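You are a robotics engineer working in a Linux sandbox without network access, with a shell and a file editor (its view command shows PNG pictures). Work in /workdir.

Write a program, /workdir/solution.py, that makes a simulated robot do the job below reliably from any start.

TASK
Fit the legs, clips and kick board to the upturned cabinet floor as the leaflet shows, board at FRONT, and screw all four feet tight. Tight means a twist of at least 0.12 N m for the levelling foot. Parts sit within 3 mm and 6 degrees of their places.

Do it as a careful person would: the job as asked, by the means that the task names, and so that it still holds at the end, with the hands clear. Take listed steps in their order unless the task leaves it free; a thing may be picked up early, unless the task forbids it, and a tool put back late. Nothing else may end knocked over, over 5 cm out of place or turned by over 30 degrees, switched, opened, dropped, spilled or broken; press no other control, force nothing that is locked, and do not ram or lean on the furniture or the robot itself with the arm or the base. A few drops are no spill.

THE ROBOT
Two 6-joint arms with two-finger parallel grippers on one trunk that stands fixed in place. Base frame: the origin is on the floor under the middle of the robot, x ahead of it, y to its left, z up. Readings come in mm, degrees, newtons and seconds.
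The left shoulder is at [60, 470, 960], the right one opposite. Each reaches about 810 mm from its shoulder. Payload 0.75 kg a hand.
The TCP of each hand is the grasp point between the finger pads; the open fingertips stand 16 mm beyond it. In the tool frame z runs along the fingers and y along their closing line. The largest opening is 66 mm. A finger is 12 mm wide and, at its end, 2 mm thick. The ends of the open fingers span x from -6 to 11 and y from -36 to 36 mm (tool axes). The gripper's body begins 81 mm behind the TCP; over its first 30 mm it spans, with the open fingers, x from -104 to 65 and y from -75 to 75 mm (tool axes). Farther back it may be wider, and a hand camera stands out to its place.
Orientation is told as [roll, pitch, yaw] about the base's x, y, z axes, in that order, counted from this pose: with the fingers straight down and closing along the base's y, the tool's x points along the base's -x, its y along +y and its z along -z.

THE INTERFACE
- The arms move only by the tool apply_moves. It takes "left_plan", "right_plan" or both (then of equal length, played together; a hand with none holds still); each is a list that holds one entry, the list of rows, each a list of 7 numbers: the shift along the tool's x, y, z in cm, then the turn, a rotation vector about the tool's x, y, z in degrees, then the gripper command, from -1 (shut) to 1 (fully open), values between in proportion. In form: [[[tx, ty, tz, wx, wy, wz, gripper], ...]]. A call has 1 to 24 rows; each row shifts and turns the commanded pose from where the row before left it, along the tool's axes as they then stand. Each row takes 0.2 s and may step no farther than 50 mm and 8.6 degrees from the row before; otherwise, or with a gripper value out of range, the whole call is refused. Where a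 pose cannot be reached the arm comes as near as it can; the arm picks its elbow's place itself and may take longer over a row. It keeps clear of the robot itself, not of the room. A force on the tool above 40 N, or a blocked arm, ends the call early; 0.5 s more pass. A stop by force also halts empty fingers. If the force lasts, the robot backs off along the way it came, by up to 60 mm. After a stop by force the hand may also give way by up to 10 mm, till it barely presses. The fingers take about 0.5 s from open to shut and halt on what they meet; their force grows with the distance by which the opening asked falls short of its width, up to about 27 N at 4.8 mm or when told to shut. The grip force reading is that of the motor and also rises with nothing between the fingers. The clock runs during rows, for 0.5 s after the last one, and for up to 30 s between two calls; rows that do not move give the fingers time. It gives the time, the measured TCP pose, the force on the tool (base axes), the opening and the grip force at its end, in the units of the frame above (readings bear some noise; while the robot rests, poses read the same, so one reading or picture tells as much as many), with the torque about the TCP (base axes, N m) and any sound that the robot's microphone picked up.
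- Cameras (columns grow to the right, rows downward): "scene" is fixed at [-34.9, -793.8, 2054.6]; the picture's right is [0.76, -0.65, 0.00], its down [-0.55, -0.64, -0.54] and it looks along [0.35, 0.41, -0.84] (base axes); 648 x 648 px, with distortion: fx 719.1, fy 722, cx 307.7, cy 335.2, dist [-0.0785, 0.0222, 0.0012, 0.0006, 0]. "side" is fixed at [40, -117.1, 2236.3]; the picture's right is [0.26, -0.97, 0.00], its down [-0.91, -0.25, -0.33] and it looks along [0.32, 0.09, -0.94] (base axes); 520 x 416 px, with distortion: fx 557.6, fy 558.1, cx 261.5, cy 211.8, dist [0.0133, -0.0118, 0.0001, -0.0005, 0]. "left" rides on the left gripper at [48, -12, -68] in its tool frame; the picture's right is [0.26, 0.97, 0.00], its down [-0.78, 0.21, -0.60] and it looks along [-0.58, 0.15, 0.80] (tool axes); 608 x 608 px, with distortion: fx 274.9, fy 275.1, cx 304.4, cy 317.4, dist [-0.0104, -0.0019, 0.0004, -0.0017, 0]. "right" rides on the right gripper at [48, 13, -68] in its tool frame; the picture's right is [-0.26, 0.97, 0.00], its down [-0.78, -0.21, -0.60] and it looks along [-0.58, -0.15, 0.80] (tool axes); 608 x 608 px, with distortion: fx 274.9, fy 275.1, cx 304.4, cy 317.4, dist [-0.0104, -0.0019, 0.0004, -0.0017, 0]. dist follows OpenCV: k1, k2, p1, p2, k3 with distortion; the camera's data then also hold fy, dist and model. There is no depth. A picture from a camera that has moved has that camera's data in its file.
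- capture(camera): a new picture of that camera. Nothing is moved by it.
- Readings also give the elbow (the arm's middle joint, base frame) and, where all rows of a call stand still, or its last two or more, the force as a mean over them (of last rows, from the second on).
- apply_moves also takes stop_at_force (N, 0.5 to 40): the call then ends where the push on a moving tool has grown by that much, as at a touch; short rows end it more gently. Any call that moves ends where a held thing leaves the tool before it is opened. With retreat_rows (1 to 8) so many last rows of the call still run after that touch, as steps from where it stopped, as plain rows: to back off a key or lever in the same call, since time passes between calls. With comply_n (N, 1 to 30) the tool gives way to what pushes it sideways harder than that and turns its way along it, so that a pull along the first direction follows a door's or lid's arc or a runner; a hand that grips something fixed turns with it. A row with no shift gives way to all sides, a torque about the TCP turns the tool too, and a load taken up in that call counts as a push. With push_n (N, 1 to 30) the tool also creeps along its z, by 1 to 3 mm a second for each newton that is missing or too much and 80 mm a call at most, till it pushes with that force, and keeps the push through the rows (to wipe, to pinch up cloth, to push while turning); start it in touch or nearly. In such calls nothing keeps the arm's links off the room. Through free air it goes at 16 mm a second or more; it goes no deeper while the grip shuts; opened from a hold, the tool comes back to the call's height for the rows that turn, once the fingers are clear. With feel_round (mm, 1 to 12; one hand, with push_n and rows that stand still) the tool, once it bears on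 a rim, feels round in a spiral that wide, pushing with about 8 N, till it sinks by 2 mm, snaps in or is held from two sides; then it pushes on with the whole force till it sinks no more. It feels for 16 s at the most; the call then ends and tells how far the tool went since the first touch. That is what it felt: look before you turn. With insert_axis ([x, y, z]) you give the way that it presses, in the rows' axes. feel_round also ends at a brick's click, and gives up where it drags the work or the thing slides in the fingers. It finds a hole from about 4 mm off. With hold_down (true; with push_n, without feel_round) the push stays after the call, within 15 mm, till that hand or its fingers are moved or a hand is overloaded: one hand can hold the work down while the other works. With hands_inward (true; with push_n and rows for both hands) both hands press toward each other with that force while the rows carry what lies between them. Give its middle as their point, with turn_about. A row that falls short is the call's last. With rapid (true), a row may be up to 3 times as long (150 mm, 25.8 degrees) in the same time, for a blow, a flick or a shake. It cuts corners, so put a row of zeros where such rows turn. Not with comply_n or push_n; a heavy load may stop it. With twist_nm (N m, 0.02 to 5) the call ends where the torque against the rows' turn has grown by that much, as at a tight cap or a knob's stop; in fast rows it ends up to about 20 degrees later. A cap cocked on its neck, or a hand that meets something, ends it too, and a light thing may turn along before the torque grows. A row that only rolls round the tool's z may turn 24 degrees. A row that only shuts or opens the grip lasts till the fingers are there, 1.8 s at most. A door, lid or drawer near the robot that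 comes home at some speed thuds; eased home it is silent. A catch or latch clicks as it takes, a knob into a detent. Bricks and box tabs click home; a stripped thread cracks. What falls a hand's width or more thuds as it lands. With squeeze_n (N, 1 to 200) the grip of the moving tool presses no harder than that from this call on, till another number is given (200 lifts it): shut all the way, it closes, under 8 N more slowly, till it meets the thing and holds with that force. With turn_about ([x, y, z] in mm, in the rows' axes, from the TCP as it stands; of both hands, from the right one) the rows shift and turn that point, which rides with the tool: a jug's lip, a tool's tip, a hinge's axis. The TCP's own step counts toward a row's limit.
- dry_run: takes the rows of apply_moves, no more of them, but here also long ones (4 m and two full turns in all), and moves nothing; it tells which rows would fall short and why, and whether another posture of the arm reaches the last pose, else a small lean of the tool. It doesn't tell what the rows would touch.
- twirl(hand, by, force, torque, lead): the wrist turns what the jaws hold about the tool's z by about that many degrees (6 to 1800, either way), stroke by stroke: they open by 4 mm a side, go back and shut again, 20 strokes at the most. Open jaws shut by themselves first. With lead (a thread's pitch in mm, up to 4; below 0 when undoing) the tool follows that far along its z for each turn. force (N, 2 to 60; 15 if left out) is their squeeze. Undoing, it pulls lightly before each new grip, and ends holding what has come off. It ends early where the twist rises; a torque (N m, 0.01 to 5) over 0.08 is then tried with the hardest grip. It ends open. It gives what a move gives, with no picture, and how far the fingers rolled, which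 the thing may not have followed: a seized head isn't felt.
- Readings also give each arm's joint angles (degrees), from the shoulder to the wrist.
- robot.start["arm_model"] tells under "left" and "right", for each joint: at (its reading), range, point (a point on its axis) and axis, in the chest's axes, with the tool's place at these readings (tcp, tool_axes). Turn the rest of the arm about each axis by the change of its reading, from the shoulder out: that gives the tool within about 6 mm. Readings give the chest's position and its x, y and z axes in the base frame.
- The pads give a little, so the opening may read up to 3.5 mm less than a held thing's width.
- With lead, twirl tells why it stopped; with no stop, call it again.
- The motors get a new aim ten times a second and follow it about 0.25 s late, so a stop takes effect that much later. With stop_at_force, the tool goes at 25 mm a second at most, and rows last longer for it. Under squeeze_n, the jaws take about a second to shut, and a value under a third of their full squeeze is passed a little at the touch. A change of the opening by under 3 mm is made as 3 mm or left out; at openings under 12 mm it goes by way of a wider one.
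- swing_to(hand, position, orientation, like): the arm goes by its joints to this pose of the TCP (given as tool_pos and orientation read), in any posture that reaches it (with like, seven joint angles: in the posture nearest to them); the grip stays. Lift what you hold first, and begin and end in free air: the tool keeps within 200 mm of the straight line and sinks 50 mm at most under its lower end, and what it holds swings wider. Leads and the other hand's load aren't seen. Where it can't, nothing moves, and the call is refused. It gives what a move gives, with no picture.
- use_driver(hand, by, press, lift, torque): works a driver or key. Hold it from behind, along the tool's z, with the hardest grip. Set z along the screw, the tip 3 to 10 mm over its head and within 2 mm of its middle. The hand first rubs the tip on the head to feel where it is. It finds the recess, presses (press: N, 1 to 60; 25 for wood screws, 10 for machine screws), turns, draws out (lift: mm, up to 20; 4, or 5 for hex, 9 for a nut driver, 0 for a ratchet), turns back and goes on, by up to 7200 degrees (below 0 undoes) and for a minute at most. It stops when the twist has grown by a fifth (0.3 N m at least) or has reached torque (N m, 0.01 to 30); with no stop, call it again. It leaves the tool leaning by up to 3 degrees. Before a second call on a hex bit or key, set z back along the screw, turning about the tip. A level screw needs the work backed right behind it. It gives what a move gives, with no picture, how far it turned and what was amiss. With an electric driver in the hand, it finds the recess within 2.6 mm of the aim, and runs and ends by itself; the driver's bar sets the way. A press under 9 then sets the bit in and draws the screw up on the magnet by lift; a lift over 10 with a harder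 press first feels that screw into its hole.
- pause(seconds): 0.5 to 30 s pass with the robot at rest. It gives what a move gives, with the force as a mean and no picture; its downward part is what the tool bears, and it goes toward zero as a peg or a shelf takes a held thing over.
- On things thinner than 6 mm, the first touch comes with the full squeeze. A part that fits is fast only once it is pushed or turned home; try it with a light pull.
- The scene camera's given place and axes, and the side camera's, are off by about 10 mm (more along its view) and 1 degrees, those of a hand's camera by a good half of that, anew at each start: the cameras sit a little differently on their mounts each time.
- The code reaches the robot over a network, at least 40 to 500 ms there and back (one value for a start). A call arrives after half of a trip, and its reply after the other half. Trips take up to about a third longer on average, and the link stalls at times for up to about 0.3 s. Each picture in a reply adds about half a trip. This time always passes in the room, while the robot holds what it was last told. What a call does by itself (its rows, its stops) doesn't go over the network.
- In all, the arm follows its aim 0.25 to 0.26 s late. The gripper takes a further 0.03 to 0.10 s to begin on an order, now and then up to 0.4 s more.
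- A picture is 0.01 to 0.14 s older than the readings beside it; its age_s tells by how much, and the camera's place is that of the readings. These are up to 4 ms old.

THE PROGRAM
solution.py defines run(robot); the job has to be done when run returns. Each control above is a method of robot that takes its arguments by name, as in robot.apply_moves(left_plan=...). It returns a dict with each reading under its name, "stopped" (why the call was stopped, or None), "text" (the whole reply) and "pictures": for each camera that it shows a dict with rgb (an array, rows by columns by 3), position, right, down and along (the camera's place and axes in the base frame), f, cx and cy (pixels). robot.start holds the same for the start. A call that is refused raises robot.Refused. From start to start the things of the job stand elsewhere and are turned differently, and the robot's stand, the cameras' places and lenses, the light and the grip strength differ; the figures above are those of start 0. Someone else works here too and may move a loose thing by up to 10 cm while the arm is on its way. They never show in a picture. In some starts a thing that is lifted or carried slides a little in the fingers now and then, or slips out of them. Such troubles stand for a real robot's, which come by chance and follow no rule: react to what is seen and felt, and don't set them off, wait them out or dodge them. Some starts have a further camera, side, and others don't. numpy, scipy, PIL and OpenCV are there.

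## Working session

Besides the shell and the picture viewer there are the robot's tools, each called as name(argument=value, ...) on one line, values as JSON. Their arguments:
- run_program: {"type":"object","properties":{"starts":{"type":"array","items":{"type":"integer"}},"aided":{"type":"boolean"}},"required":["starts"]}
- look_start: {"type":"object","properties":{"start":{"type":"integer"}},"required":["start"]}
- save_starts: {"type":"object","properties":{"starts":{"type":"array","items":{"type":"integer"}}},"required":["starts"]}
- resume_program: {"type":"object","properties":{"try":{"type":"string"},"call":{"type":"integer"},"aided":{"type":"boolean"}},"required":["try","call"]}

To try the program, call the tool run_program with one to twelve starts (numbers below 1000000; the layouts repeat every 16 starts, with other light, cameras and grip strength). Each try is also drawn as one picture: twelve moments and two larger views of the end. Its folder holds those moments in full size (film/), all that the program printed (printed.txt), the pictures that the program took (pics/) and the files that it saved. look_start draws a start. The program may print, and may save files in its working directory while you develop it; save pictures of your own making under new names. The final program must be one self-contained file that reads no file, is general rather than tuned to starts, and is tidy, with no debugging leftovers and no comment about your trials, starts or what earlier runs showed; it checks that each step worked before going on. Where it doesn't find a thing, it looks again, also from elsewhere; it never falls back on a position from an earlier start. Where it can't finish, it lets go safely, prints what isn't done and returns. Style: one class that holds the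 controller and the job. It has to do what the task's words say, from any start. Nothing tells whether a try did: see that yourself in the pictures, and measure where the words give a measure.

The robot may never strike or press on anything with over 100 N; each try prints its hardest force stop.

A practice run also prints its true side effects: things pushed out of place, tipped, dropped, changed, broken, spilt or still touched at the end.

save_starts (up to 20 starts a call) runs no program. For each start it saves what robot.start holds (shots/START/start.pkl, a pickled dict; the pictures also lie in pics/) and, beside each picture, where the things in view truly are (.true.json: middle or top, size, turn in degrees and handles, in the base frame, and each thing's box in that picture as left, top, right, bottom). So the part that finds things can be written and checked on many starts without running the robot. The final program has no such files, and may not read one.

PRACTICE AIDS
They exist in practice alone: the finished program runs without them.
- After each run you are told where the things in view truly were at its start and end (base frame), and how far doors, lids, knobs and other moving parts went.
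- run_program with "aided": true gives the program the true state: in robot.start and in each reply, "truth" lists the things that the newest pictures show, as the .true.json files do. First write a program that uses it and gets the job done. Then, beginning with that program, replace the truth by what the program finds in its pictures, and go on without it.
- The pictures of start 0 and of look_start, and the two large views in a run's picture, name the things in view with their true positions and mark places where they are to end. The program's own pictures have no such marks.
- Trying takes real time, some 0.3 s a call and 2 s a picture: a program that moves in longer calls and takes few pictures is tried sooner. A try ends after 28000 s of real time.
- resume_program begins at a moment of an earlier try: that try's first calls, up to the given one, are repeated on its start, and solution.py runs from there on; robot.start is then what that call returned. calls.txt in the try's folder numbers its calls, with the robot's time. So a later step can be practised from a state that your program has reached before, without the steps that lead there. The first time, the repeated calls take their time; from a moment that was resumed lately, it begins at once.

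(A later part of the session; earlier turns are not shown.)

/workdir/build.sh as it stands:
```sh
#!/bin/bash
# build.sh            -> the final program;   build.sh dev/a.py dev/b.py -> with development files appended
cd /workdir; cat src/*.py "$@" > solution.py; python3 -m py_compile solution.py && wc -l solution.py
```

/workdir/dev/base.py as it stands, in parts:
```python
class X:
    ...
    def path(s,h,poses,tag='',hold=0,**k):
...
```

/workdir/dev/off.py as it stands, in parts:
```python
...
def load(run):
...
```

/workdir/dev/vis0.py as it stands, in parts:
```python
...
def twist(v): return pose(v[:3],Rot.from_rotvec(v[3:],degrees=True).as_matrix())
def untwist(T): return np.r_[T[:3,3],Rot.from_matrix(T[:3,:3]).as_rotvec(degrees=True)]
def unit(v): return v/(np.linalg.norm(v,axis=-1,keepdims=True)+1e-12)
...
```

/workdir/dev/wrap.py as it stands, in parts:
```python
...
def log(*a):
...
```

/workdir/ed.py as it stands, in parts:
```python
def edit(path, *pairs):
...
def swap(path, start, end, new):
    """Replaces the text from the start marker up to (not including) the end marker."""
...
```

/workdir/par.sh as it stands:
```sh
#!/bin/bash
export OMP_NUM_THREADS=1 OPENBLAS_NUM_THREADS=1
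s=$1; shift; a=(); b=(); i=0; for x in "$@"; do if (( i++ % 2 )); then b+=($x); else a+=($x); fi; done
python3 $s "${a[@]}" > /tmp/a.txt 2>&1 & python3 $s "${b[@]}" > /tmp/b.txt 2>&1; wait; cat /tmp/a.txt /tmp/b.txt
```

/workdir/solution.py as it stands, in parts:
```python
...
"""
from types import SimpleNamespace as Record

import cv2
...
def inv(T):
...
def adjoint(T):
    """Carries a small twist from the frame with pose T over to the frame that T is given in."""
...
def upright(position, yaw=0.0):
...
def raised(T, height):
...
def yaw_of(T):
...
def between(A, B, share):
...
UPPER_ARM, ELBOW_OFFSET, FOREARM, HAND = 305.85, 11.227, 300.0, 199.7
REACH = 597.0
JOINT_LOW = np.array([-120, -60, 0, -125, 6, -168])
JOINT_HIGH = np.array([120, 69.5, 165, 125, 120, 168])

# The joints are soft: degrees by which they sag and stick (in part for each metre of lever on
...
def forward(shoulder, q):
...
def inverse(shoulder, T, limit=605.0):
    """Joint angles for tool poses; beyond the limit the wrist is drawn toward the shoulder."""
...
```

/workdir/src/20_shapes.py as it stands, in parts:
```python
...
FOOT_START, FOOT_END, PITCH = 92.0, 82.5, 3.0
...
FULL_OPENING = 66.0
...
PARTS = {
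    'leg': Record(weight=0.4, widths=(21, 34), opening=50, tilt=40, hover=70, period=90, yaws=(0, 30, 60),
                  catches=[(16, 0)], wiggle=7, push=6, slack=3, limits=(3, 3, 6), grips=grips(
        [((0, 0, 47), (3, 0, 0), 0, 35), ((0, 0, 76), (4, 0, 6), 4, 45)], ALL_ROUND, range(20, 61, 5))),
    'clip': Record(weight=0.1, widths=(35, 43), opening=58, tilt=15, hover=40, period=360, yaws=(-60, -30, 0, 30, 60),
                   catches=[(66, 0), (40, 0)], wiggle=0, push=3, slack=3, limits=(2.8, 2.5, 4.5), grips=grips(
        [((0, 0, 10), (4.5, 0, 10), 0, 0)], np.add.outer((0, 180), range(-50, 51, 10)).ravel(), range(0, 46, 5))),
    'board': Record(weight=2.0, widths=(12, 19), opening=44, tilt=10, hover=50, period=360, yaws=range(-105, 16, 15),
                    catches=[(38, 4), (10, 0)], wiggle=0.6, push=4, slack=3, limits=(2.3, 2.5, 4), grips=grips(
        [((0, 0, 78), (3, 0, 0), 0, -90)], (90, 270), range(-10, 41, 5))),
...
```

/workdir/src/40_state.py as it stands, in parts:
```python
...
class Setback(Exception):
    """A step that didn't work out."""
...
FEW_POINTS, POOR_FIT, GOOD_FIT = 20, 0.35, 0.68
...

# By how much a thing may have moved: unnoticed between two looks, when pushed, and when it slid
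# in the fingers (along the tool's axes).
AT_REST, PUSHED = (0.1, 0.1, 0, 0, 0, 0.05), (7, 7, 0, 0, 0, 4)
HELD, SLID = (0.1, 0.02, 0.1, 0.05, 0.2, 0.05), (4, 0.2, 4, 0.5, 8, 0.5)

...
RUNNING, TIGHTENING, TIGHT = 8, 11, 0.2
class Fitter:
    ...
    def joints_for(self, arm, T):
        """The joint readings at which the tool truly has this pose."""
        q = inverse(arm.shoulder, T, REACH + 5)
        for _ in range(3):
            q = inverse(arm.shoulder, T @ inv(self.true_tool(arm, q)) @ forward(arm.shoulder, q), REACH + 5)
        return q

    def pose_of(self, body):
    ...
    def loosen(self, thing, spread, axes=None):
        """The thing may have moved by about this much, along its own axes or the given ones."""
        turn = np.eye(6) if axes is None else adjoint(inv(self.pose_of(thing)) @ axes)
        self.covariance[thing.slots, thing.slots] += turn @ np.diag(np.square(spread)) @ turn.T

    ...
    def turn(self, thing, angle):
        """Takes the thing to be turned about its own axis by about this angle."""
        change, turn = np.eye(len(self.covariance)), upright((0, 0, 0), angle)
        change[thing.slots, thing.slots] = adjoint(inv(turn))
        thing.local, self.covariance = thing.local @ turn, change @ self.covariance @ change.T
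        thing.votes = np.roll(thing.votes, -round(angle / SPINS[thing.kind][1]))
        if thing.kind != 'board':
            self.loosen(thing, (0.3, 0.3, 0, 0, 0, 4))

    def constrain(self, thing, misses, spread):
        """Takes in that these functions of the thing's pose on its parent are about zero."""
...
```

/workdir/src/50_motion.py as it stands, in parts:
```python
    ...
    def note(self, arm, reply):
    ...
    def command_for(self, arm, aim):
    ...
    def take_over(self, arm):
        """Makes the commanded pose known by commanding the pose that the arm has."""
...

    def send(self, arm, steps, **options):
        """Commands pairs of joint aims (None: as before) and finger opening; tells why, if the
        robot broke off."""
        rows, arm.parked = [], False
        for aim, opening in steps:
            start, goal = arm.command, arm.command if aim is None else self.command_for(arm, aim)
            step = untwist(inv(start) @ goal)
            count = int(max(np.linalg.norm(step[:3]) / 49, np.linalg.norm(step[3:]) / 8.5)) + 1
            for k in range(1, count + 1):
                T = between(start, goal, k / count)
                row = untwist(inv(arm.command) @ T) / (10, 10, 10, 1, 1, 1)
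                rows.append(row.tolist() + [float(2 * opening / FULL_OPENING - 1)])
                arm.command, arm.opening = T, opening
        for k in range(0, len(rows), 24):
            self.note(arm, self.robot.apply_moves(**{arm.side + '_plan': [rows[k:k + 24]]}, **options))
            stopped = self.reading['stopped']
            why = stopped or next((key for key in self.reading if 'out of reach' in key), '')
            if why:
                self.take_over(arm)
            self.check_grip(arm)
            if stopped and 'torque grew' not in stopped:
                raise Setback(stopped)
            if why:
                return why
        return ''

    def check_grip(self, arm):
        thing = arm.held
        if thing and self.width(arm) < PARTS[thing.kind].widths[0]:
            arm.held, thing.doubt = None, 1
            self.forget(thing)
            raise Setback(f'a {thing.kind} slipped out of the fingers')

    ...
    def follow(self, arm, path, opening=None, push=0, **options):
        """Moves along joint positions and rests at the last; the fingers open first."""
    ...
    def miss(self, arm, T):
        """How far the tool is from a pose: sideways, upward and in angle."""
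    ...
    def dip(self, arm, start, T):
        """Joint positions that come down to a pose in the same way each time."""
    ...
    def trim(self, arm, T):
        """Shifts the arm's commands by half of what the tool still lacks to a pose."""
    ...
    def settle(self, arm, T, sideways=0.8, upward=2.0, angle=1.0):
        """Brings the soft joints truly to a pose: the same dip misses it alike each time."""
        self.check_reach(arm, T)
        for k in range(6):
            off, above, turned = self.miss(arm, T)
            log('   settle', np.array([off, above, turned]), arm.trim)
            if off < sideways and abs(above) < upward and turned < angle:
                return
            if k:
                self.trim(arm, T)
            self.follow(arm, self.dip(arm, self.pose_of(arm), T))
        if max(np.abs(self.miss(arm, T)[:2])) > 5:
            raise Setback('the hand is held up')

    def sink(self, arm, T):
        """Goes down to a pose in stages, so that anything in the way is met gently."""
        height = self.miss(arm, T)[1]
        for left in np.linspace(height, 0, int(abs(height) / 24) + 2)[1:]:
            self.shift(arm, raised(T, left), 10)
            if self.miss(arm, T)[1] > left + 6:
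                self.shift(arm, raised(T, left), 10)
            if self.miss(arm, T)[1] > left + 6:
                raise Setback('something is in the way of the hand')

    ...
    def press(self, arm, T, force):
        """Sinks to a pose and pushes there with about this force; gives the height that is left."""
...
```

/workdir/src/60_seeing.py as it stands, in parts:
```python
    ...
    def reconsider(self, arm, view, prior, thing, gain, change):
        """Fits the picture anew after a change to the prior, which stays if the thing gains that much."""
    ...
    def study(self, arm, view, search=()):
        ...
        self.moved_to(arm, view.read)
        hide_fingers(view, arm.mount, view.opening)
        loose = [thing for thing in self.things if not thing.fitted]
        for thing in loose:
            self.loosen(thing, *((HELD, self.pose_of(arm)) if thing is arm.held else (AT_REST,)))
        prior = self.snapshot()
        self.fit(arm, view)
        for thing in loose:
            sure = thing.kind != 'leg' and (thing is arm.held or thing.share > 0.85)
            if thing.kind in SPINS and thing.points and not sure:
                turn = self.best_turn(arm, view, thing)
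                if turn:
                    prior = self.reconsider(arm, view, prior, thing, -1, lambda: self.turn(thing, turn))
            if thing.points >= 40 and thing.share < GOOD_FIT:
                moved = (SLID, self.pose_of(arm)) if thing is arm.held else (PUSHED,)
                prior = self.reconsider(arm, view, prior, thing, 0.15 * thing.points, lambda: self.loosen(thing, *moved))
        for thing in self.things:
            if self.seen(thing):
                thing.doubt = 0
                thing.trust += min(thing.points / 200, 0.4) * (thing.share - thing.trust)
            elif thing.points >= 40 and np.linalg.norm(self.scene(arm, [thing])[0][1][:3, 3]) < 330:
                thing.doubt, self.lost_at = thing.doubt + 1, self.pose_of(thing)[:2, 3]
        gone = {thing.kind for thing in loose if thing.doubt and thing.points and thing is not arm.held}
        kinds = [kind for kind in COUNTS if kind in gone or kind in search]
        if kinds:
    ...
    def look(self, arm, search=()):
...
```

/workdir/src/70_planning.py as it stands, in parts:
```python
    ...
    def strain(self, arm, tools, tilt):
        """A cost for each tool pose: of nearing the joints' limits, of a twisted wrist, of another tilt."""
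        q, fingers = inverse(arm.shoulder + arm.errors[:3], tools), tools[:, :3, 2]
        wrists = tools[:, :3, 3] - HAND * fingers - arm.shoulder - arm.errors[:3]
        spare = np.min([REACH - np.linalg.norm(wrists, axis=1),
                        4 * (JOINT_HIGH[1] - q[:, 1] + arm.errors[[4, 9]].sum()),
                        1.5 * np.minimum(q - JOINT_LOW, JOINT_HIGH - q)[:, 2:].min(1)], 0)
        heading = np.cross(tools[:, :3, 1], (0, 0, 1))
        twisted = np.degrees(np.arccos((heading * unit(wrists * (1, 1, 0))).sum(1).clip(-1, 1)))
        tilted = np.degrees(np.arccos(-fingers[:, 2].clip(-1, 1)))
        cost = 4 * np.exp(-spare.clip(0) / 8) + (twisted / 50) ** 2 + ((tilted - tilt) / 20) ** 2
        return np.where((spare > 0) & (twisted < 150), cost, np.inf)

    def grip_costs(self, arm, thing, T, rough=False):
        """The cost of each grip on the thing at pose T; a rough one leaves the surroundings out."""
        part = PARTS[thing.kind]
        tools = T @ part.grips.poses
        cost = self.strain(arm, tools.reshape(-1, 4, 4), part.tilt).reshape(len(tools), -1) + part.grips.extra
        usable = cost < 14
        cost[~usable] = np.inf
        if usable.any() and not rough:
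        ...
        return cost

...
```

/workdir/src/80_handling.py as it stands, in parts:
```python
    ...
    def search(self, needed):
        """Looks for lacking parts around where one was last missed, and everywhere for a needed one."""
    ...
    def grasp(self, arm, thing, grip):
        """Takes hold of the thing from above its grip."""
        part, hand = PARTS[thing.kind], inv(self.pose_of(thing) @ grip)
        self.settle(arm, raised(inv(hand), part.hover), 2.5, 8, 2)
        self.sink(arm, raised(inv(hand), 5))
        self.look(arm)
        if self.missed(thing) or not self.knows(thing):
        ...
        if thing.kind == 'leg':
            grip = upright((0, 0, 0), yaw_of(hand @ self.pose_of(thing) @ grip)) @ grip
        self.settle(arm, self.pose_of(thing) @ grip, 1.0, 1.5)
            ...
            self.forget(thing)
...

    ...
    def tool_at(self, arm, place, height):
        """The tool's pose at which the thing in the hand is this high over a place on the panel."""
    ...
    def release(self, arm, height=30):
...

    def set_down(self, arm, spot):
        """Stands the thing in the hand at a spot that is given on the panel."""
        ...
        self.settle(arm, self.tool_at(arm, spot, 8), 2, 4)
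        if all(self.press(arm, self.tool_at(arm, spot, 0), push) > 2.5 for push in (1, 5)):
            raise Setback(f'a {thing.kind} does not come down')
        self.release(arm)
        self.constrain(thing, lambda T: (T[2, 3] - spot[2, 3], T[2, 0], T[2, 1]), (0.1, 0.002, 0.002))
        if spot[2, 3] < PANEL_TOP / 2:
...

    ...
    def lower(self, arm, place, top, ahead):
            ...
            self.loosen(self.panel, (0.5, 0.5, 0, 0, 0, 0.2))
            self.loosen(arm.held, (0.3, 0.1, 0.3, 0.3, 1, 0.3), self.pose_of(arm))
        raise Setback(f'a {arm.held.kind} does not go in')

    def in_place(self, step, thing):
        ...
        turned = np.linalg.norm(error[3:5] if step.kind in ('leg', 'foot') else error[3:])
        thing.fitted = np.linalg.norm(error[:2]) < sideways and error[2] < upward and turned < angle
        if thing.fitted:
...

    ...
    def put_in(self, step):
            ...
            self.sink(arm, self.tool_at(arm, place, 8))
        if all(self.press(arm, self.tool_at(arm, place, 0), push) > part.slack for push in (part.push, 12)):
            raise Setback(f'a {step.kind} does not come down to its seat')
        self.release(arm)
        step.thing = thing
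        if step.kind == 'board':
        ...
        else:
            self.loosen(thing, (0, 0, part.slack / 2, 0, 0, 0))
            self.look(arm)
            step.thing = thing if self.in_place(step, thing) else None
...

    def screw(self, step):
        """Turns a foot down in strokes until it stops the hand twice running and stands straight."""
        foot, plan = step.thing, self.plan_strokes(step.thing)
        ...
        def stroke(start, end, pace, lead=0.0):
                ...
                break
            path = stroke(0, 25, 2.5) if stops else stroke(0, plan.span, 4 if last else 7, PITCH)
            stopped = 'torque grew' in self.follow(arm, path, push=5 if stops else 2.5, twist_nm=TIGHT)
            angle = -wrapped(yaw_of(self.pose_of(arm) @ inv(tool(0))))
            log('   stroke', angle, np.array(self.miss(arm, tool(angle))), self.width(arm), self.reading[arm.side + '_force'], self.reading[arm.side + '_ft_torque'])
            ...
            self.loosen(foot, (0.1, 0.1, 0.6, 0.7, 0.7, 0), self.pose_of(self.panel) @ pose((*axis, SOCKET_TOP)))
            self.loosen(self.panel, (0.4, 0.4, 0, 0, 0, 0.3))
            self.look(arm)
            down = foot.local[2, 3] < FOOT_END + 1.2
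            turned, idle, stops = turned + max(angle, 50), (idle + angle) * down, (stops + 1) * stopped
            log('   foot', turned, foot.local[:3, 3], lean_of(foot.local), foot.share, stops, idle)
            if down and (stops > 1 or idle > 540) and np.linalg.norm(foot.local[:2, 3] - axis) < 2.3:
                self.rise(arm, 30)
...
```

```bash
cd /workdir && python3 - <<'E'
import pickle,numpy as np
L=pickle.load(open('/workdir/runs/018_start30/log.pkl','rb'))
for i in list(range(85,93))+list(range(162,170)):
    c=L[i]; r=c.get('reply',{})
    print(i,c['name'],r.get('time'),r.get('right_tool_pos'),r.get('right_orientation'),r.get('right_width'),r.get('right_grasp_force'),[ (k,r[k]) for k in r if 'sound' in k or 'hear' in k])
    if i in (88,165):
        print(np.array(c['args']['right_plan'][0]).round(1)[:11].tolist())
        print(r['text'][:700])
    if r.get('truth') and c['name']=='capture':
        print('   ',[t for t in r['truth'] if 'leg' in str(t.get('name'))])
E
ls runs/018_start30 runs/018_start30/film
```

```text
85 apply_moves 177.0 [457.8, -266.2, 797.9] [0.2, -41.4, 4.3] 29.4 32.7 []
86 apply_moves 178.5 [457.4, -267.4, 809.0] [0.1, -41.1, 4.0] 29.4 33.0 []
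87 capture None None None None None []
    [{'name': 'cabinet leg', 'centre': [444.0, -266.0, 804.0], 'size': [44.0, 43.0, 86.0], 'yaw': -84.0, 'tilt': 0, 'foot_top_z': [761.0, 847.0]}, {'name': 'cabinet leg', 'centre': [670.0, 48.0, 815.0], 'size': [44.0, 43.0, 86.0], 'yaw': -85.0, 'tilt': 0, 'foot_top_z': [772.0, 858.0]}, {'name': 'cabinet leg', 'centre': [550.0, -268.0, 793.0], 'size': [44.0, 43.0, 86.0], 'yaw': -89.0, 'tilt': 0, 'foot_top_z': [750.0, 836.0]}, {'name': 'cabinet leg', 'centre': [503.0, -340.0, 793.0], 'size': [44.0, 43.0, 86.0], 'yaw': -108.0, 'tilt': 0, 'foot_top_z': [750.0, 836.0]}]
88 apply_moves 182.6 [594.5, -213.1, 900.0] [-3.8, -43.0, 1.7] 0.0 24.4 []
[[-2.2, 0.0, -2.4, -0.3, -0.3, 0.7, -1.0], [-1.5, -0.1, -1.9, 0.4, 0.3, -0.0, -1.0], [-1.5, -0.0, -1.9, 0.0, 0.4, -0.0, -1.0], [-0.0, 0.0, 0.0, -0.0, -0.0, -0.0, -1.0], [-1.9, 0.9, 2.8, 2.3, 0.3, -0.2, -1.0], [-2.8, 1.1, 1.7, 1.3, -1.0, 0.5, -1.0], [-2.5, 1.1, 1.7, 1.1, -0.6, 0.5, -1.0], [-2.2, 1.0, 1.6, 0.8, -0.3, 0.4, -1.0], [-1.8, 1.0, 1.6, 0.5, 0.0, 0.4, -1.0], [-1.6, 1.0, 1.5, 0.2, 0.3, 0.2, -1.0], [-1.3, 0.9, 1.4, -0.1, 0.5, 0.1, -1.0]]
time: 182.6
left_tool_pos: [268.4, 444.4, 1036.3]
left_orientation: [-1.6, 0.3, 2.2]
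left_force: [1.0, 0.6, 1.5]
left_ft_torque: [0.07, 0.25, 0.0]
left_width: 50.1
left_grasp_force: 0.1
left_joint angles: [5.5, -28.2, 0.0, 121.4, 1.6, 86.9, 7.6]
left_elbow: [-29.0, 479.0, 1253.1]
right_tool_pos: [594.5, -213.1, 900.0]
right_orientation: [-3.8, -43.0, 1.7]
right_force: [2.8, 1.4, 0.9]
right_ft_torque: [0.14, 0.02, 0.03]
right_width: 0.0
right_grasp_force: 24.4
right_joint angles: [33.8, 32.5, 0.0, 84.3, -45.7, 35.8, 65.0]
right_elbow: [235.8, -351.9, 1180.9]
right joints allow a turn about the tool's z of: [110.0, -240.0]
chest position: [0.1, -0.0, 960.0]
chest axes: [[1.0, 0.0, 0.0], [0.0, 
89 swing_to 183.4 [594.4, -213.2, 899.9] [-3.6, -43.0, 1.4] 0.0 24.6 []
90 apply_moves 185.4 [594.7, -213.3, 900.3] [-3.7, -43.1, 1.4] 19.9 0.1 []
91 apply_moves 186.7 [594.4, -213.1, 900.0] [-3.6, -43.0, 1.2] 19.9 0.0 []
92 apply_moves 190.6 [564.2, -238.4, 985.6] [-0.2, 0.9, 8.3] 65.8 0.1 []
162 apply_moves 352.4 [516.0, -340.9, 799.1] [0.8, -46.4, -9.1] 30.0 32.9 []
163 apply_moves 353.9 [515.4, -340.9, 811.1] [0.8, -46.4, -9.5] 30.0 33.0 []
164 capture None None None None None []
    [{'name': 'cabinet leg', 'centre': [411.0, -163.0, 768.0], 'size': [44.0, 43.0, 86.0], 'yaw': 128.0, 'tilt': 99, 'foot_top_z': [735.0, 800.0]}, {'name': 'cabinet leg', 'centre': [670.0, 48.0, 815.0], 'size': [44.0, 43.0, 86.0], 'yaw': -85.0, 'tilt': 0, 'foot_top_z': [772.0, 858.0]}, {'name': 'cabinet leg', 'centre': [563.0, -283.0, 793.0], 'size': [44.0, 43.0, 86.0], 'yaw': -107.0, 'tilt': 0, 'foot_top_z': [750.0, 836.0]}, {'name': 'cabinet leg', 'centre': [504.0, -338.0, 805.0], 'size': [44.0, 43.0, 86.0], 'yaw': -107.0, 'tilt': 0, 'foot_top_z': [762.0, 849.0]}]
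165 apply_moves 357.6 [552.2, -314.6, 905.3] [-1.9, -45.4, -6.4] 0.0 24.1 []
[[-2.8, 0.1, -2.6, -0.2, -0.6, 0.7, -1.0], [-2.2, 0.1, -2.1, 0.0, 0.1, 0.1, -1.0], [-2.1, -0.1, -2.1, 0.3, 0.3, -0.0, -1.0], [-0.0, -0.0, 0.0, -0.0, 0.0, 0.0, -1.0], [-0.9, 2.4, 2.9, 0.6, 1.4, -2.3, -1.0], [-2.1, 2.4, 1.7, -0.5, -0.0, -1.5, -1.0], [-1.8, 2.4, 1.6, -1.0, 0.2, -1.6, -1.0], [-1.6, 2.4, 1.6, -1.6, 0.4, -1.8, -1.0], [-1.4, 2.4, 1.5, -2.2, 0.4, -2.0, -1.0], [-1.2, 2.4, 1.4, -2.8, 0.3, -2.2, -1.0], [-1.0, 2.4, 1.3, -3.3, 0.1, -2.5, -1.0]]
time: 357.6
left_tool_pos: [269.0, 443.5, 1038.4]
left_orientation: [-1.6, 0.4, 1.9]
left_force: [0.4, 0.0, 0.7]
left_ft_torque: [0.03, 0.26, 0.0]
left_width: 66.1
left_grasp_force: 0.1
left_joint angles: [5.7, -28.0, 0.0, 120.8, 1.6, 87.4, 7.5]
left_elbow: [-28.0, 479.0, 1253.0]
right_tool_pos: [552.2, -314.6, 905.3]
right_orientation: [-1.9, -45.4, -6.4]
right_force: [-1.3, -2.1, -1.4]
right_ft_torque: [0.21, -0.09, 0.3]
right_width: 0.0
right_grasp_force: 24.1
right_joint angles: [26.8, 18.9, 0.0, 107.8, -62.2, 28.1, 84.2]
right_elbow: [197.2, -401.2, 1225.0]
right joints allow a turn about the tool's z of: [90.0, -260.0]
chest position: [0.1, -0.0, 960.0]
chest axes: [[1.0, 0.0, 0.0], [0
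166 swing_to 358.5 [552.4, -314.7, 905.4] [-1.8, -45.5, -6.6] 0.0 23.3 []
167 apply_moves 360.4 [552.6, -314.7, 905.8] [-1.6, -45.6, -6.9] 19.9 0.0 []
168 apply_moves 361.7 [552.5, -314.7, 905.7] [-1.6, -45.6, -6.9] 19.9 0.1 []
169 apply_moves 366.2 [465.8, -334.9, 982.9] [0.2, -3.8, 13.6] 66.1 0.1 []
runs/018_start30:
calls.txt
cp_0026_surveyed.pkl
cp_0062_held_rear_left_leg.pkl
cp_0073_rear_left_leg.pkl
cp_0087_held_rear_right_leg.pkl
cp_0164_held_rear_right_leg.pkl
cp_0241_held_rear_right_leg.pkl
cp_0252_rear_right_leg.pkl
debug.txt
film
film.png
log.pkl
pics
printed.txt
solution.py
st

runs/018_start30/film:
00_0s.png
01_62s.png
02_100s.png
03_145s.png
04_212s.png
05_308s.png
06_485s.png
07_670s.png
08_877s.png
09_1031s.png
10_1207s.png
11_1368s.png
```

```bash
cd /workdir && cat tr.py; cat dev/screws.py | head -30; python3 dev/screws.py runs/018_start2[2346] | cut -c1-250 | head -30
```

```text
"""tr.py RUN kinds call.. : true poses in the panel frame at these captures"""
exec(open('/workdir/dev/off.py').read())
L=pickle.load(open(sys.argv[1]+'/log.pkl','rb')); kinds=sys.argv[2].split(',')
off=int(os.environ.get('OFF',0)); P=None; want=set(map(int,sys.argv[3:]))
for n,e in enumerate(L):
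    t=e.get('reply',{}).get('truth')
    if not t or (e['name']!='capture' and n): continue
    tt=true_things(t)
    for k,T,_ in tt:
        if k=='panel': P=T
    if n+off in want or not want:
        print(n+off,'panel',P[:2,3],round(yaw_of(P)),' '.join(f"{k}{(inv(P)@T)[:3,3].round(1).tolist()}/{wrapped(yaw_of(inv(P)@T)):.0f}/t{tl:.0f}" for k,T,tl in tt if k in kinds and abs((inv(P)@T)[1,3])<260))
import re,sys
for run in sys.argv[1:]:
    seq=None; stop=False
    def out():
        if seq: print(run[-2:],head,' '.join(seq[-14:]))
    for l in open(run+'/debug.txt'):
        if ' strokes ' in l: out(); w=l.split(); head=f'{w[0]:6} {w[2][0]} span {w[5]:>3} tilt {w[7]:>4}:'; seq=[]; tot=0; first=None
        elif 'torque grew' in l: stop=True
        elif '  stroke ' in l:
            m=re.match(r'.*stroke (\S+) \[ *(\S+) +(\S+) +(\S+) *\] (\S+)',l); a=float(m[1]); tot+=a
            if stop and first is None: first=tot; head+=f' first {tot:5.0f} |'
            if first is not None or tot>1200: seq.append(f"{a:.0f}{'S' if stop else ''}({float(m[3]):.0f},{float(m[5]):.0f})")
            stop=False
        elif '  foot ' in l and seq:
            m=re.match(r'.*foot \S+ \[ *(\S+) +(\S+) +(\S+) *\]',l); seq[-1]+=f'z{float(m[3]):.1f}'
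    out()
22 [341]  l span  90 tilt 40.0: first  1101 | 21S(0,50)z82.5 24(-3,50)z82.5 18S(6,50)z82.5 24(-2,50)z82.5 19S(6,50)z82.5 24(-7,48)z82.6 90(-10,48)z82.5 18S(4,50)z82.6 24(-3,50)z82.5 18S(9,50)z82.6 24(-3,50)z82.6 21S(0,50)z82.6 24(-3,50)z82.6 90(-7,48
22 [511]  r span  80 tilt 40.0: first  1221 | 22S(3,50)z82.5 24(-4,50)z82.6 8S(4,51)z82.6 24(-3,50)z82.6 79(-10,48)z82.5 8S(6,51)z82.4 24(-6,48)z82.4 22S(2,50)z82.4 24(-4,48)z82.6
22 [670]  l span 140 tilt  5.0: first  1092 | 112S(-1,50)z82.6 7S(-1,50)z82.7
22 [765]  r span 140 tilt  5.0: first  1099 | 121S(-3,50)z82.3 6S(-4,49)z82.2
23 [424]  l span  80 tilt 45.0: first  1110 | 67S(-2,51)z82.5 25(-6,50)z82.5 13S(2,51)z82.5 24(-3,51)z82.4 13S(3,51)z82.4 24(-4,51)z82.4 80(-6,49)z82.5 14S(5,51)z82.5 24(-3,51)z82.5 13S(3,51)z82.6 24(-7,49)z82.5 13S(4,51)z82.5 24(-4,51)z82.5 80(-7,48
23 [593]  r span  60 tilt 50.0: first  1104 | 21S(0,51)z82.4 25(-4,51)z82.4 19S(-1,50)z82.4 25(-4,51)z82.4 18S(1,50)z82.4 25(-5,51)z82.5 60(-7,48)z82.4 18S(-1,50)z82.4 24(-7,48)z82.4 22S(1,51)z82.4 25(-5,51)z82.4 19S(-0,50)z82.4 25(-5,50)z82.4 60(-8,
23 [774]  l span 140 tilt 10.0: first  1101 | 120S(-4,51)z82.6 16S(-1,50)z82.5
23 [859]  r span 140 tilt 10.0: first  1120 | 3S(4,51)z82.0 15S(-3,48)z82.0
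24 [326]  l span  70 tilt 50.0: first  1136 | 19S(0,50)z80.8 25(-5,49)z81.0 15S(-0,50)z81.1 25(-4,49)z81.0 70(-7,48)z80.9 17S(-1,50)z81.3 25(-4,50)z81.0 15S(4,50)z81.0 25(-4,49)z81.1 15S(0,50)z81.2 25(-4,49)z81.1 70(-7,47)z81.1 16S(-2,50)z81.1 25(-4,
24 [526]  l span  60 tilt 50.0: first    15 | 60(-8,47)z81.7 15S(-2,50)z81.7 25(-5,49)z81.7 15S(-1,50)z82.0 25(-3,50)z81.8 18S(-0,50)z81.8 25(-4,49)z81.8 15S(-0,50)z81.8 25(-5,49)z81.7 20S(-2,50)z81.6 25(-4,49)z81.6 17S(-1,50)z81.8 25(-6,49)z81.7 60(
24 [764]  l span  60 tilt 50.0: first    18 | 14S(3,50)z81.8 25(-4,49)z81.8 15S(1,50)z81.8 24(-3,50)z81.8 18S(-1,50)z81.7 25(-3,50)z81.8 15S(-0,50)z81.8 25(-3,50)z81.7 60(-8,48)z81.6 14S(-2,48)z81.6 25(-5,49)z81.7 60(-7,47)z81.8 14S(0,50)z81.7 25(-3,
24 [1018] l span  60 tilt 45.0: first    12 | 24(-3,51)z82.3 12S(1,50)z82.3 25(-3,50)z82.2 14S(-2,50)z82.2 25(-5,49)z82.2 60(-7,47)z82.2 60(-8,47)z82.1 12S(2,50)z82.2 25(-5,49)z82.2 13S(3,50)z82.2 24(-7,49)z82.1 13S(-1,50)z82.2 25(-2,50)z82.0 13S(-2,
24 [1290] l span  60 tilt 45.0: first   133 | 25(-6,49)z82.0 60(-8,47)z82.1 13S(1,50)z82.1 25(-2,51)z82.2 12S(4,50)z82.3 25(-7,49)z82.2 12S(7,50)z82.2 25(-6,49)z82.1 13S(-0,50)z82.2 25(-5,49)z82.2 18S(-0,51)z82.1 25(-5,49)z82.2 60(-8,47)z82.2 60(-6,4
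24 [1533] l span  70 tilt 50.0: first    15 | 30S(-3,48)z81.7 25(-4,49)z81.7 70(-8,47)z81.8 15S(-0,50)z81.9 25(-4,49)z81.8 70(-8,47)z81.8 70(-5,47)z81.7 15S(0,50)z81.7 25(-7,49)z81.8 70(1,48)z81.8 16S(0,50)z81.9 25(-5,49)z81.8 14S(-4,48)z81.8 25(-3,5
26 [286]  l span 100 tilt 35.0: first  1092 | 91S(0,50)z82.4 24(-2,51)z82.5 21S(1,51)z82.5 24(-2,51)z82.5 12S(6,50)z82.5 25(-5,49)z82.5 100(-10,48)z82.5 12S(5,50)z82.5 25(-4,50)z82.5 13S(2,50)z82.5 24(-5,49)z82.5 13S(6,50)z82.5 24(-4,50)z82.4 43S(-2,
26 [483]  r span  70 tilt 50.0: first  1101 | 50S(0,50)z82.6 24(-2,50)z82.5 70(-4,47)z82.5 70(-4,47)z82.5 70(-7,47)z82.8 29S(1,48)z82.3 24(-3,48)z82.5 70(-5,46)z82.6
26 [659]  l span 140 tilt  5.0: first  1110 | 132S(-4,50)z82.7 24(-2,50)z82.7 2S(1,51)z82.9 2S(0,50)z82.9
26 [755]  r span 140 tilt 10.0: first  1127 | 10S(-0,50)z82.3 23S(-3,49)z82.3
```

```bash
cd /workdir && cp -r src src_bak_018 && cat > /tmp/e1.py <<'E'
import sys; sys.path.insert(0,'/workdir')
from ed import *
edit('10', "from types import SimpleNamespace as Record\n", "import re\nfrom types import SimpleNamespace as Record\n",
 """REACH = 597.0
JOINT_LOW = np.array([-120, -60, 0, -125, 6, -168])
JOINT_HIGH = np.array([120, 69.5, 165, 125, 120, 168])
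""", """REACH = 602.0

# The range that is used of each joint, and over how many degrees the cost of nearing its ends falls off.
JOINT_LOW = np.array([-120, -60, 30, -125, 6, -168])
JOINT_HIGH = np.array([120, 68, 165, 125, 120, 168])
JOINT_EASE = np.array([5, 2.5, 10, 5, 5, 5])
""")
edit('40', "q = inverse(arm.shoulder, T, REACH + 5)", "q = inverse(arm.shoulder, T, REACH)",
 "forward(arm.shoulder, q), REACH + 5)", "forward(arm.shoulder, q), REACH)",
 """# By how much a thing may have moved: unnoticed between two looks, when pushed, and when it slid
# in the fingers (along the tool's axes).
AT_REST, PUSHED = (0.1, 0.1, 0, 0, 0, 0.05), (7, 7, 0, 0, 0, 4)
""", """# By how much a thing may have moved: unnoticed between two looks, when pushed and when it sank
# in the fingers (along level axes); unnoticed in the fingers and when it slid there (along the tool's).
AT_REST, PUSHED, SUNK = (0.1, 0.1, 0, 0, 0, 0.05), (7, 7, 0, 0, 0, 4), (0.1, 0.1, 7, 0.3, 0.3, 0.1)
""",
 """        \"\"\"The thing may have moved by about this much, along its own axes or the given ones.\"\"\"
        turn = np.eye(6) if axes is None else adjoint(inv(self.pose_of(thing)) @ axes)
""", """        \"\"\"The thing may have moved by about this much, along level axes or the given ones.\"\"\"
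        T = self.pose_of(thing)
        turn = adjoint(inv(T) @ (upright(T[:3, 3], yaw_of(T)) if axes is None else axes))
""",
 "self.loosen(thing, (0.3, 0.3, 0, 0, 0, 4))", "self.loosen(thing, (0.3, 0.3, 0, 0, 0, 4), self.pose_of(thing))")
swap('50', "    def send(self", "    def check_grip", '''    def send(self, arm, steps, halts=0, **options):
        """Commands pairs of joint aims (None: as before) and finger opening; tells why, if the robot
        broke off. A stretched arm goes slowly, and goes on if its own friction reads as a force."""
        rows, owners, arm.parked = [], [], False
        for owner, (aim, opening) in enumerate(steps):
            start, goal = arm.command, arm.command if aim is None else self.command_for(arm, aim)
            step, pace = untwist(inv(start) @ goal), 49 if aim is None else np.interp(aim[2], (38, 62), (12, 49))
            count = int(max(np.linalg.norm(step[:3]) / pace, np.linalg.norm(step[3:]) / 8.5)) + 1
            for k in range(1, count + 1):
                T = between(start, goal, k / count)
                row = untwist(inv(arm.command) @ T) / (10, 10, 10, 1, 1, 1)
                rows.append(row.tolist() + [float(2 * opening / FULL_OPENING - 1)])
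                owners.append(owner)
                arm.command, arm.opening = T, opening
        for k in range(0, len(rows), 24):
            self.note(arm, self.robot.apply_moves(**{arm.side + '_plan': [rows[k:k + 24]]}, **options))
            stopped = self.reading['stopped'] or ''
            why = stopped or next((key for key in self.reading if 'out of reach' in key), '')
            if why:
                self.take_over(arm)
            self.check_grip(arm)
            row = re.search(r'row (\\d+)', stopped)
            if row and halts < 8 and ('left the tool' in stopped or 'force' in stopped and arm.q[2] < 58):
                return self.send(arm, steps[owners[max(k + int(row[1]) - 2, 0)]:], halts + 1, **options)
            if stopped and 'torque grew' not in stopped:
                raise Setback(stopped.split(';')[0])
            if why:
                return why
        return ''

''')
swap('50', "        for k in range(6):\n            off, above", "    def sink", '''        for k, ease in enumerate((1, 1, 1, 1, 1.5, 2, 2.5, 3, 3.5)):
            if k > 1:
                self.trim(arm, T)
            if k:
                self.follow(arm, self.dip(arm, self.pose_of(arm), T))
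            log('   settle', np.array(self.miss(arm, T)), arm.trim)
            if (np.abs(self.miss(arm, T)) < np.multiply((sideways, upward, angle), ease)).all():
                return
        raise Setback('the hand is held up')

''')
swap('70', "        q, fingers = inverse(arm.shoulder + arm.errors[:3], tools)", "    def grip_costs", '''        e, fingers = arm.errors, tools[:, :3, 2]
        q = inverse(arm.shoulder + e[:3], tools @ inv(twist(e[12:18]))) - e[3:9] - (0, e[9], e[10], 0, 0, 0)
        spare = np.minimum(q - JOINT_LOW, JOINT_HIGH - q) / JOINT_EASE
        outward = unit((tools[:, :3, 3] - HAND * fingers - arm.shoulder) * (1, 1, 0))
        twisted = np.degrees(np.arccos((np.cross(tools[:, :3, 1], (0, 0, 1)) * outward).sum(1).clip(-1, 1)))
        tilted = np.degrees(np.arccos(-fingers[:, 2].clip(-1, 1)))
        cost = 5 * np.exp(-spare.clip(0)).sum(1) + (twisted / 50) ** 2 + ((tilted - tilt) / 20) ** 2
        return np.where((spare.min(1) > 0) & (twisted < 150), cost, np.inf)

''')
edit('60', """            sure = thing.kind != 'leg' and (thing is arm.held or thing.share > 0.85)
""", """            sure = thing.kind != 'leg' and thing is arm.held or thing.kind == 'clip' and thing.share > 0.85
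""", """            if thing.points >= 40 and thing.share < GOOD_FIT:
                moved = (SLID, self.pose_of(arm)) if thing is arm.held else (PUSHED,)
                prior = self.reconsider(arm, view, prior, thing, 0.15 * thing.points, lambda: self.loosen(thing, *moved))
""", """            moves = [(0.85, 0.1, SUNK, None), (0.55, 0.3, SLID, self.pose_of(arm))]
            for share, gain, *move in moves if thing is arm.held else [(GOOD_FIT, 0.15, PUSHED, None)]:
                if thing.points >= 30 and thing.share < share:
                    prior = self.reconsider(arm, view, prior, thing, gain * max(thing.points, 45),
                                            lambda: self.loosen(thing, *move))
""")
edit('80', """        part, hand = PARTS[thing.kind], inv(self.pose_of(thing) @ grip)
        self.settle(arm, raised(inv(hand), part.hover), 2.5, 8, 2)
        self.sink(arm, raised(inv(hand), 5))
""", """        part, seen = PARTS[thing.kind], self.pose_of(thing)
        self.settle(arm, raised(seen @ grip, part.hover), 2.5, 8, 2)
        self.sink(arm, raised(seen @ grip, 5))
""", "grip = upright((0, 0, 0), yaw_of(hand @ self.pose_of(thing) @ grip)) @ grip",
 "grip = upright((0, 0, 0), yaw_of(inv(self.pose_of(thing)) @ seen)) @ grip",
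 """        if all(self.press(arm, self.tool_at(arm, spot, 0), push) > 2.5 for push in (1, 5)):
            raise Setback(f'a {thing.kind} does not come down')
        self.release(arm)
""", """        self.land(arm, spot, 1, 16)
""", """    def set_down(self, arm, spot):""", """    def land(self, arm, place, push, slack):
        \"\"\"Pushes the thing in the hand home and lets go; it may stop short if it sank in the fingers.\"\"\"
        for force in (push, 2 * push + 3):
            left = self.press(arm, self.tool_at(arm, place, 0), force)
            if left < 2.5:
                break
        if left > slack:
            raise Setback(f'a {arm.held.kind} does not come down')
        self.loosen(arm.held, (0, 0, max(left, 0), 0, 0, 0))
        self.release(arm)

    def set_down(self, arm, spot):""",
 """        if all(self.press(arm, self.tool_at(arm, place, 0), push) > part.slack for push in (part.push, 12)):
            raise Setback(f'a {step.kind} does not come down to its seat')
        self.release(arm)
""", """        self.land(arm, place, part.push, part.slack)
""", """            self.loosen(thing, (0, 0, part.slack / 2, 0, 0, 0))
""", """            self.loosen(thing, (0, 0, 4 if step.kind == 'foot' else 1, 0, 0, 0))
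""", """            self.loosen(arm.held, (0.3, 0.1, 0.3, 0.3, 1, 0.3), self.pose_of(arm))
""", """            self.loosen(arm.held, (0.3, 0.1, 0.3, 0.3, 1, 0.3), self.pose_of(arm))
            self.loosen(arm.held, (0, 0, 1.5, 0, 0, 0))
""", "thing.fitted = np.linalg.norm(error[:2]) < sideways and error[2]", "thing.fitted = np.linalg.norm(error[:2]) < sideways + 0.2 * step.failures and error[2]")
swap('80', "            path = stroke(0, 25, 2.5)", "            angle = -wrapped", """            path = stroke(0, min(plan.span, 44) if stops else plan.span, 4 if last else 7, PITCH)
            stopped = 'torque grew' in self.follow(arm, path, push=1.5 if last else 2.5, twist_nm=TIGHT)
""")
edit('80', """            self.loosen(self.panel, (0.4, 0.4, 0, 0, 0, 0.3))
            self.look(arm)
""", """            self.constrain(foot, lambda T: (*(T[:2, 3] - axis), *T[2, :2]), (2, 2, 0.04, 0.04))
            self.loosen(self.panel, (0.4, 0.4, 0, 0, 0, 0.3))
            self.look(arm)
""", "(idle + angle) * down, (stops + 1) * stopped", "(idle + angle) * down, (stops + stopped) * down",
 "np.linalg.norm(foot.local[:2, 3] - axis) < 2.3:", "np.linalg.norm(foot.local[:2, 3] - axis) < 4:",
 "until it stops the hand twice running and stands straight", "until it is seen to be down and has stopped the hand twice")
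edit('20', "wiggle=7, push=6, slack=3,", "wiggle=7, push=5, slack=9,", "wiggle=0, push=3, slack=3,", "wiggle=0, push=3, slack=12,",
 "push=4, slack=3, limits=(2.3, 2.5, 4)", "push=4, slack=6, limits=(1.8, 2.5, 4)")
E
python3 /tmp/e1.py && ./build.sh dev/rec.py dev/wrap.py && cat dev/t7.py | head -50 && cat dev/off.py | head -80
```

```text
1918 solution.py
exec(open('/workdir/dev/off.py').read())
def log(*a): pass
L=load('runs/007_start1')
def desc(f,p,th):
    T=f.pose_of(th)@p.grip; S=None if p.spot is None else inv(f.pose_of(f.panel))@p.spot
    return f"{p.arm.side[0]}{'H' if p.grip[2,3]>65 and th.kind=='leg' else ''}{np.degrees(np.arccos(-T[2,2])):.0f}/{p.cost:.0f}"+('' if S is None else '>(%.0f,%.0f%s,%.0f)'%(*S[:2,3],'T' if S[2,3]<5 else '',yaw_of(S)))
def setup(n):
    f=Fitter(Fake(L))
    for k,T,_ in start_truth(n): f.new_thing(k,T,np.ones(6))
    ys=[t.local[1,3] for t in f.things]; x0=380 if n==14 else 330
    f.bare[:]=(GRID[...,0]>x0)&(GRID[...,0]<760)&(GRID[...,1]>min(ys)-30)&(GRID[...,1]<max(ys)+50)
    return f
if __name__=='__main__':
  for n in map(int,sys.argv[1:]):
    f=setup(n); t0=time.time(); P=f.pose_of(f.panel); out=[]
    for step in f.steps:
        s=''; goal=P@step.place
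        try:
            for _ in range(4):
                th,p=f.choose(step); s+=desc(f,p,th)+' '
                if p.spot is None: break
                th.local=p.spot
        except Setback: s+='NONE'; th=[t for t in f.all_of(step.kind) if not t.fitted][0]
        th.local=step.place; th.parent=f.panel; th.fitted=True
        if step.kind=='foot':
            p=f.plan_strokes(th); s+='S:NONE' if p.cost==np.inf else f'S:{p.arm.side[0]}{np.degrees(np.arccos(-p.grip[2,2])):.0f}x{p.span}/{p.cost:.0f}'; th.local=raised(step.place,-9.5)
        out.append(step.kind[0]+':'+s)
    print(n,P[:2,3],f'{time.time()-t0:.0f}s','|'.join(out),flush=True)
"""Offline helpers: load the program and a recorded run."""
import glob, pickle, sys, time, os
import numpy as np, cv2
sys.path.insert(0, '/workdir')
from mont import mont, gam, plot
for f in sorted(glob.glob('/workdir/src/*.py')): pass
exec(compile(''.join(open(f).read() for f in sorted(glob.glob('/workdir/src/*.py'))), 'src', 'exec'))
exec(open('/workdir/dev/draw.py').read())
np.set_printoptions(precision=2, suppress=True, linewidth=200)

def load(run):
    L = pickle.load(open(run + '/log.pkl', 'rb'))
    files = {c: sorted(glob.glob(run + f'/pics/*_{c}.png'), key=lambda f: int(os.path.basename(f).split('_')[0])) for c in ('left', 'right')}
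    for n, e in enumerate(L):
        for c, p in e.get('reply', {}).get('pictures', {}).items():
            if c in ('left', 'right'):
                p['file'] = files[c].pop(0); p['rgb'] = cv2.imread(p['file'])[..., ::-1].copy()
    return L

class Fake:
    class Refused(Exception): pass
    def __init__(s, L): s.L = L; s.start = L[0]['reply']; s.n = 0
    def __getattr__(s, name):
        def call(**k):
            s.n += 1; e = s.L[s.n]; assert e['name'] == name, (s.n, name, e['name'])
            if 'refused' in e: raise s.Refused(e['refused'])
            return e['reply']
        return call

def views_of(f, L):
    out = {a.side: [] for a in f.arms}
    for n, e in enumerate(L):
        if e['name'] == 'capture':
            arm = f.arms[e['args']['camera'] == 'right']; f.robot.n = n - 1
            v = f.capture(arm); v.n = n; out[arm.side].append(v)
        elif 'reply' in e: f.reading = e['reply']
    return out

def start_truth(n):
    import json
    T = {}
    for p in glob.glob(f'/workdir/shots/{n % 16}/pics/*.true.json'):
        for t in json.load(open(p))['things']: T[(t['name'], tuple(t['centre']))] = t
    tt = true_things(T.values()); tt.sort(key=lambda t: ['panel', 'board', 'rest', 'leg', 'foot', 'clip'].index(t[0]))
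    return tt

import gzip
def log(*a): print(*[round(float(x), 2) if isinstance(x, (float, np.floating)) else x for x in a]) if VERBOSE else None
VERBOSE = False
def looks(run): return sorted(int(os.path.basename(p)[:4]) for p in glob.glob(run + '/st/*.pkl.gz'))
_cache = {}
def before_look(run, n):
    """The fitter, arm and view as they were just before look n was studied."""
    if run not in _cache:
        L = pickle.load(open(run + '/log.pkl', 'rb')); first = 0
        m = [l for l in open(run + '/debug.txt') if 'resumed' in l]
        if m: first = int(m[0][1:m[0].index(']')])
        files = {c: sorted(glob.glob(run + f'/pics/*_{c}.png'), key=lambda f: int(os.path.basename(f).split('_')[0])) for c in ('left', 'right')}
        pics = {}
        for k in range(len(L) - 1, 0, -1):
            for c, p in L[k].get('reply', {}).get('pictures', {}).items():
                if c in files: p['file'] = files[c].pop(); pics[k + first] = (p, L[k]['reply'].get('truth'))
        _cache[run] = pics
    p, truth = _cache[run][n]; p = dict(p, rgb=cv2.imread(p['file'])[..., ::-1].copy())
    d, side, read, opening, search = pickle.load(gzip.open(f'{run}/st/{n:04d}.pkl.gz'))
    f = Fitter.__new__(Fitter); f.__dict__.update(d); view = read_picture(p); view.read, view.opening, view.n, view.truth, view.search = read, opening, n, truth, search
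    return f, f.arms[side == 'right'], view
```

```bash
cd /workdir && time ./par.sh dev/t7.py $(seq 0 15) | cut -c1-330
```

```text
0 [559. -24.] 15s l:l60/9 |l:r40/2 |l:r45/2 |l:r35/2 |c:l10/11>(-185,40T,0) r15/3 |c:l15/3 |b:l10/15>(-145,300T,-15) l20/6 |f:r20/12>(-165,-60T,0) l40/5 S:l55x70/12|f:r35/2 S:r40x80/9|f:r40/5 S:l25x140/8|f:r35/3 S:r5x140/7
2 [537.  -7.] 20s l:r40/7>(-25,0,60) l40/1 |l:r40/2 |l:r45/3 |l:r40/2 |c:l40/12 |c:l15/3 |b:l10/9 |f:r20/11>(-165,-100T,0) l35/4 S:l45x70/10|f:r30/2 S:r40x90/8|f:r45/6 S:l5x140/7|f:r25/2 S:r5x140/7
4 [524.  -3.] 23s l:r40/8>(-65,0,60) l35/1 |l:r40/2 |l:r45/2 |l:r40/2 |c:l10/11>(-105,0,0) r15/3 |c:l15/3 |b:l10/10 |f:r25/11>(15,-20,0) l35/3 S:l40x90/8|f:r30/2 S:r40x90/8|f:r40/4 S:l5x140/7|f:r55/18 S:r5x140/7
6 [534. -12.] 20s l:r40/8>(-85,20,60) l35/1 |l:r40/2 |l:r40/2 |l:r40/2 |c:l15/11>(-105,0,0) r15/2 |c:l10/3 |b:l15/11 |f:r20/9>(-165,-20T,0) l35/3 S:l40x90/8|f:r35/2 S:r45x80/9|f:r35/4 S:l5x140/7|f:r20/1 S:r5x140/7
8 [559.   4.] 22s l:r40/9>(-45,20,0) l45/3 |l:r40/2 |l:r50/6 |l:r40/2 |c:l10/11>(-185,0T,0) r15/3 |c:l20/5 |b:l10/9 |f:r20/10>(-165,-100T,0) l40/4 S:l50x70/11|f:r35/3 S:r45x80/10|f:r30/9>(-165,20T,0) l20/1 S:l20x130/7|f:r50/13 S:r10x140/7
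10 [538.  47.] 18s l:l50/4 |l:r45/4 |l:r55/9 |l:r35/2 |c:l30/7 |c:l10/3 |b:l10/8 |f:r20/9>(-165,-60T,0) l30/2 S:l35x100/7|f:r40/4 S:r50x70/11|f:r25/9>(-165,-40T,0) l25/2 S:l5x140/7|f:r45/8 S:r20x120/8
12 [537. -12.] 21s l:r35/8>(-45,-20,60) l40/2 |l:r40/2 |l:r45/3 |l:r35/2 |c:l15/12>(-165,-20T,-30) r10/3 |c:l15/3 |b:l10/9 |f:r20/10>(-165,-100T,0) l40/4 S:l45x70/10|f:r30/1 S:r35x80/8|f:r45/6 S:l10x140/7|f:r35/3 S:r5x140/7
14 [591. -64.] 17s l:r40/19>(-105,100,0) lH55/12 |l:r40/3 |l:r45/2 |l:r35/1 |c:l10/11>(-185,80T,0) r15/3 |c:l20/4 |b:l10/15>(-165,120T,-30) r20/2 |f:r20/14>(-205,40T,0) l50/8 S:l60x50/17|f:r40/4 S:r50x70/10|f:r35/4 S:l30x100/9|f:r40/5 S:r20x100/7
1 [577.  83.] 16s l:l35/1 |l:r60/13 |l:l55/6 |l:r35/1 |c:l30/6 |c:l10/2 |b:l10/7 |f:r20/9>(-165,-120T,0) l35/3 S:l45x90/8|f:r55/9 S:r60x40/20|f:r35/10>(-165,-20T,0) l20/1 S:l5x140/7|f:r45/6 S:r35x100/9
3 [567.  49.] 19s l:l40/2 |l:r45/6 |l:r40/8>(-65,-40,60) l35/1 |l:r40/2 |c:l35/10 |c:l10/2 |b:l10/8 |f:r20/9>(-165,-80T,0) l35/3 S:l40x80/8|f:r50/6 S:r55x50/14|f:r30/9>(-165,0T,0) l25/2 S:l5x140/7|f:r30/2 S:r30x120/8
5 [540.  33.] 15s l:l45/3 |l:r45/3 |l:r50/6 |l:r40/2 |c:l40/11 |c:l10/3 |b:l10/9 |f:r20/9>(-165,-40T,0) l30/2 S:l35x100/7|f:r40/4 S:r50x70/11|f:r45/8 S:l5x140/7|f:r35/3 S:r20x140/8
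7 [560.  -7.] 19s l:r35/8>(-65,20,60) l35/2 |l:r45/2 |l:r45/4 |l:r35/2 |c:l10/11>(-185,20T,-30) r10/3 |c:l15/4 |b:l5/14>(-165,100T,-30) r20/3 |f:r20/10>(-165,-40T,0) l35/3 S:l45x80/9|f:r40/4 S:r50x60/12|f:r40/5 S:l10x140/7|f:r35/2 S:r20x80/7
9 [564. -10.] 16s l:l45/2 |l:r45/3 |l:r45/3 |l:r35/2 |c:l20/12>(-185,40T,0) r15/3 |c:l20/4 |b:l10/15>(-105,280T,-30) l20/6 |f:r25/10>(-165,-40T,0) l35/4 S:l45x80/9|f:r40/5 S:r50x60/12|f:r40/5 S:l10x140/7|f:r25/1 S:r20x80/7
11 [520.  -9.] 24s l:r40/7>(-25,20,60) l35/1 |l:r40/2 |l:r40/2 |l:r40/2 |c:l15/11>(-105,0,0) r10/2 |c:l10/2 |b:l5/13 |f:r25/11>(15,-20,0) l35/3 S:l40x90/8|f:r30/2 S:r40x90/8|f:r40/4 S:l5x140/7|f:r35/4 S:r5x140/7
13 [514. -11.] 22s l:r40/7>(15,20,60) l40/1 |l:r35/2 |l:r40/2 |l:r40/2 |c:l40/11 |c:l10/2 |b:l5/11 |f:r25/11>(15,0,0) l30/3 S:l40x90/8|f:r25/1 S:r35x90/7|f:r40/5 S:l5x140/7|f:r45/5 S:r5x140/7
15 [494.  -3.] 27s l:r40/8>(-5,20,60) l35/1 |l:r40/1 |l:r40/1 |l:r40/2 |c:l15/11>(-105,-0,-30) r10/3 |c:l10/3 |b:l15/11>(-65,20,-90) r20/3 |f:r20/10>(-5,-0,0) l25/3 S:l30x110/6|f:r25/1 S:r35x90/7|f:r35/3 S:l5x140/6|f:r45/6 S:r5x140/7
real	2m38.852s
user	5m11.200s
sys	0m2.708s
```

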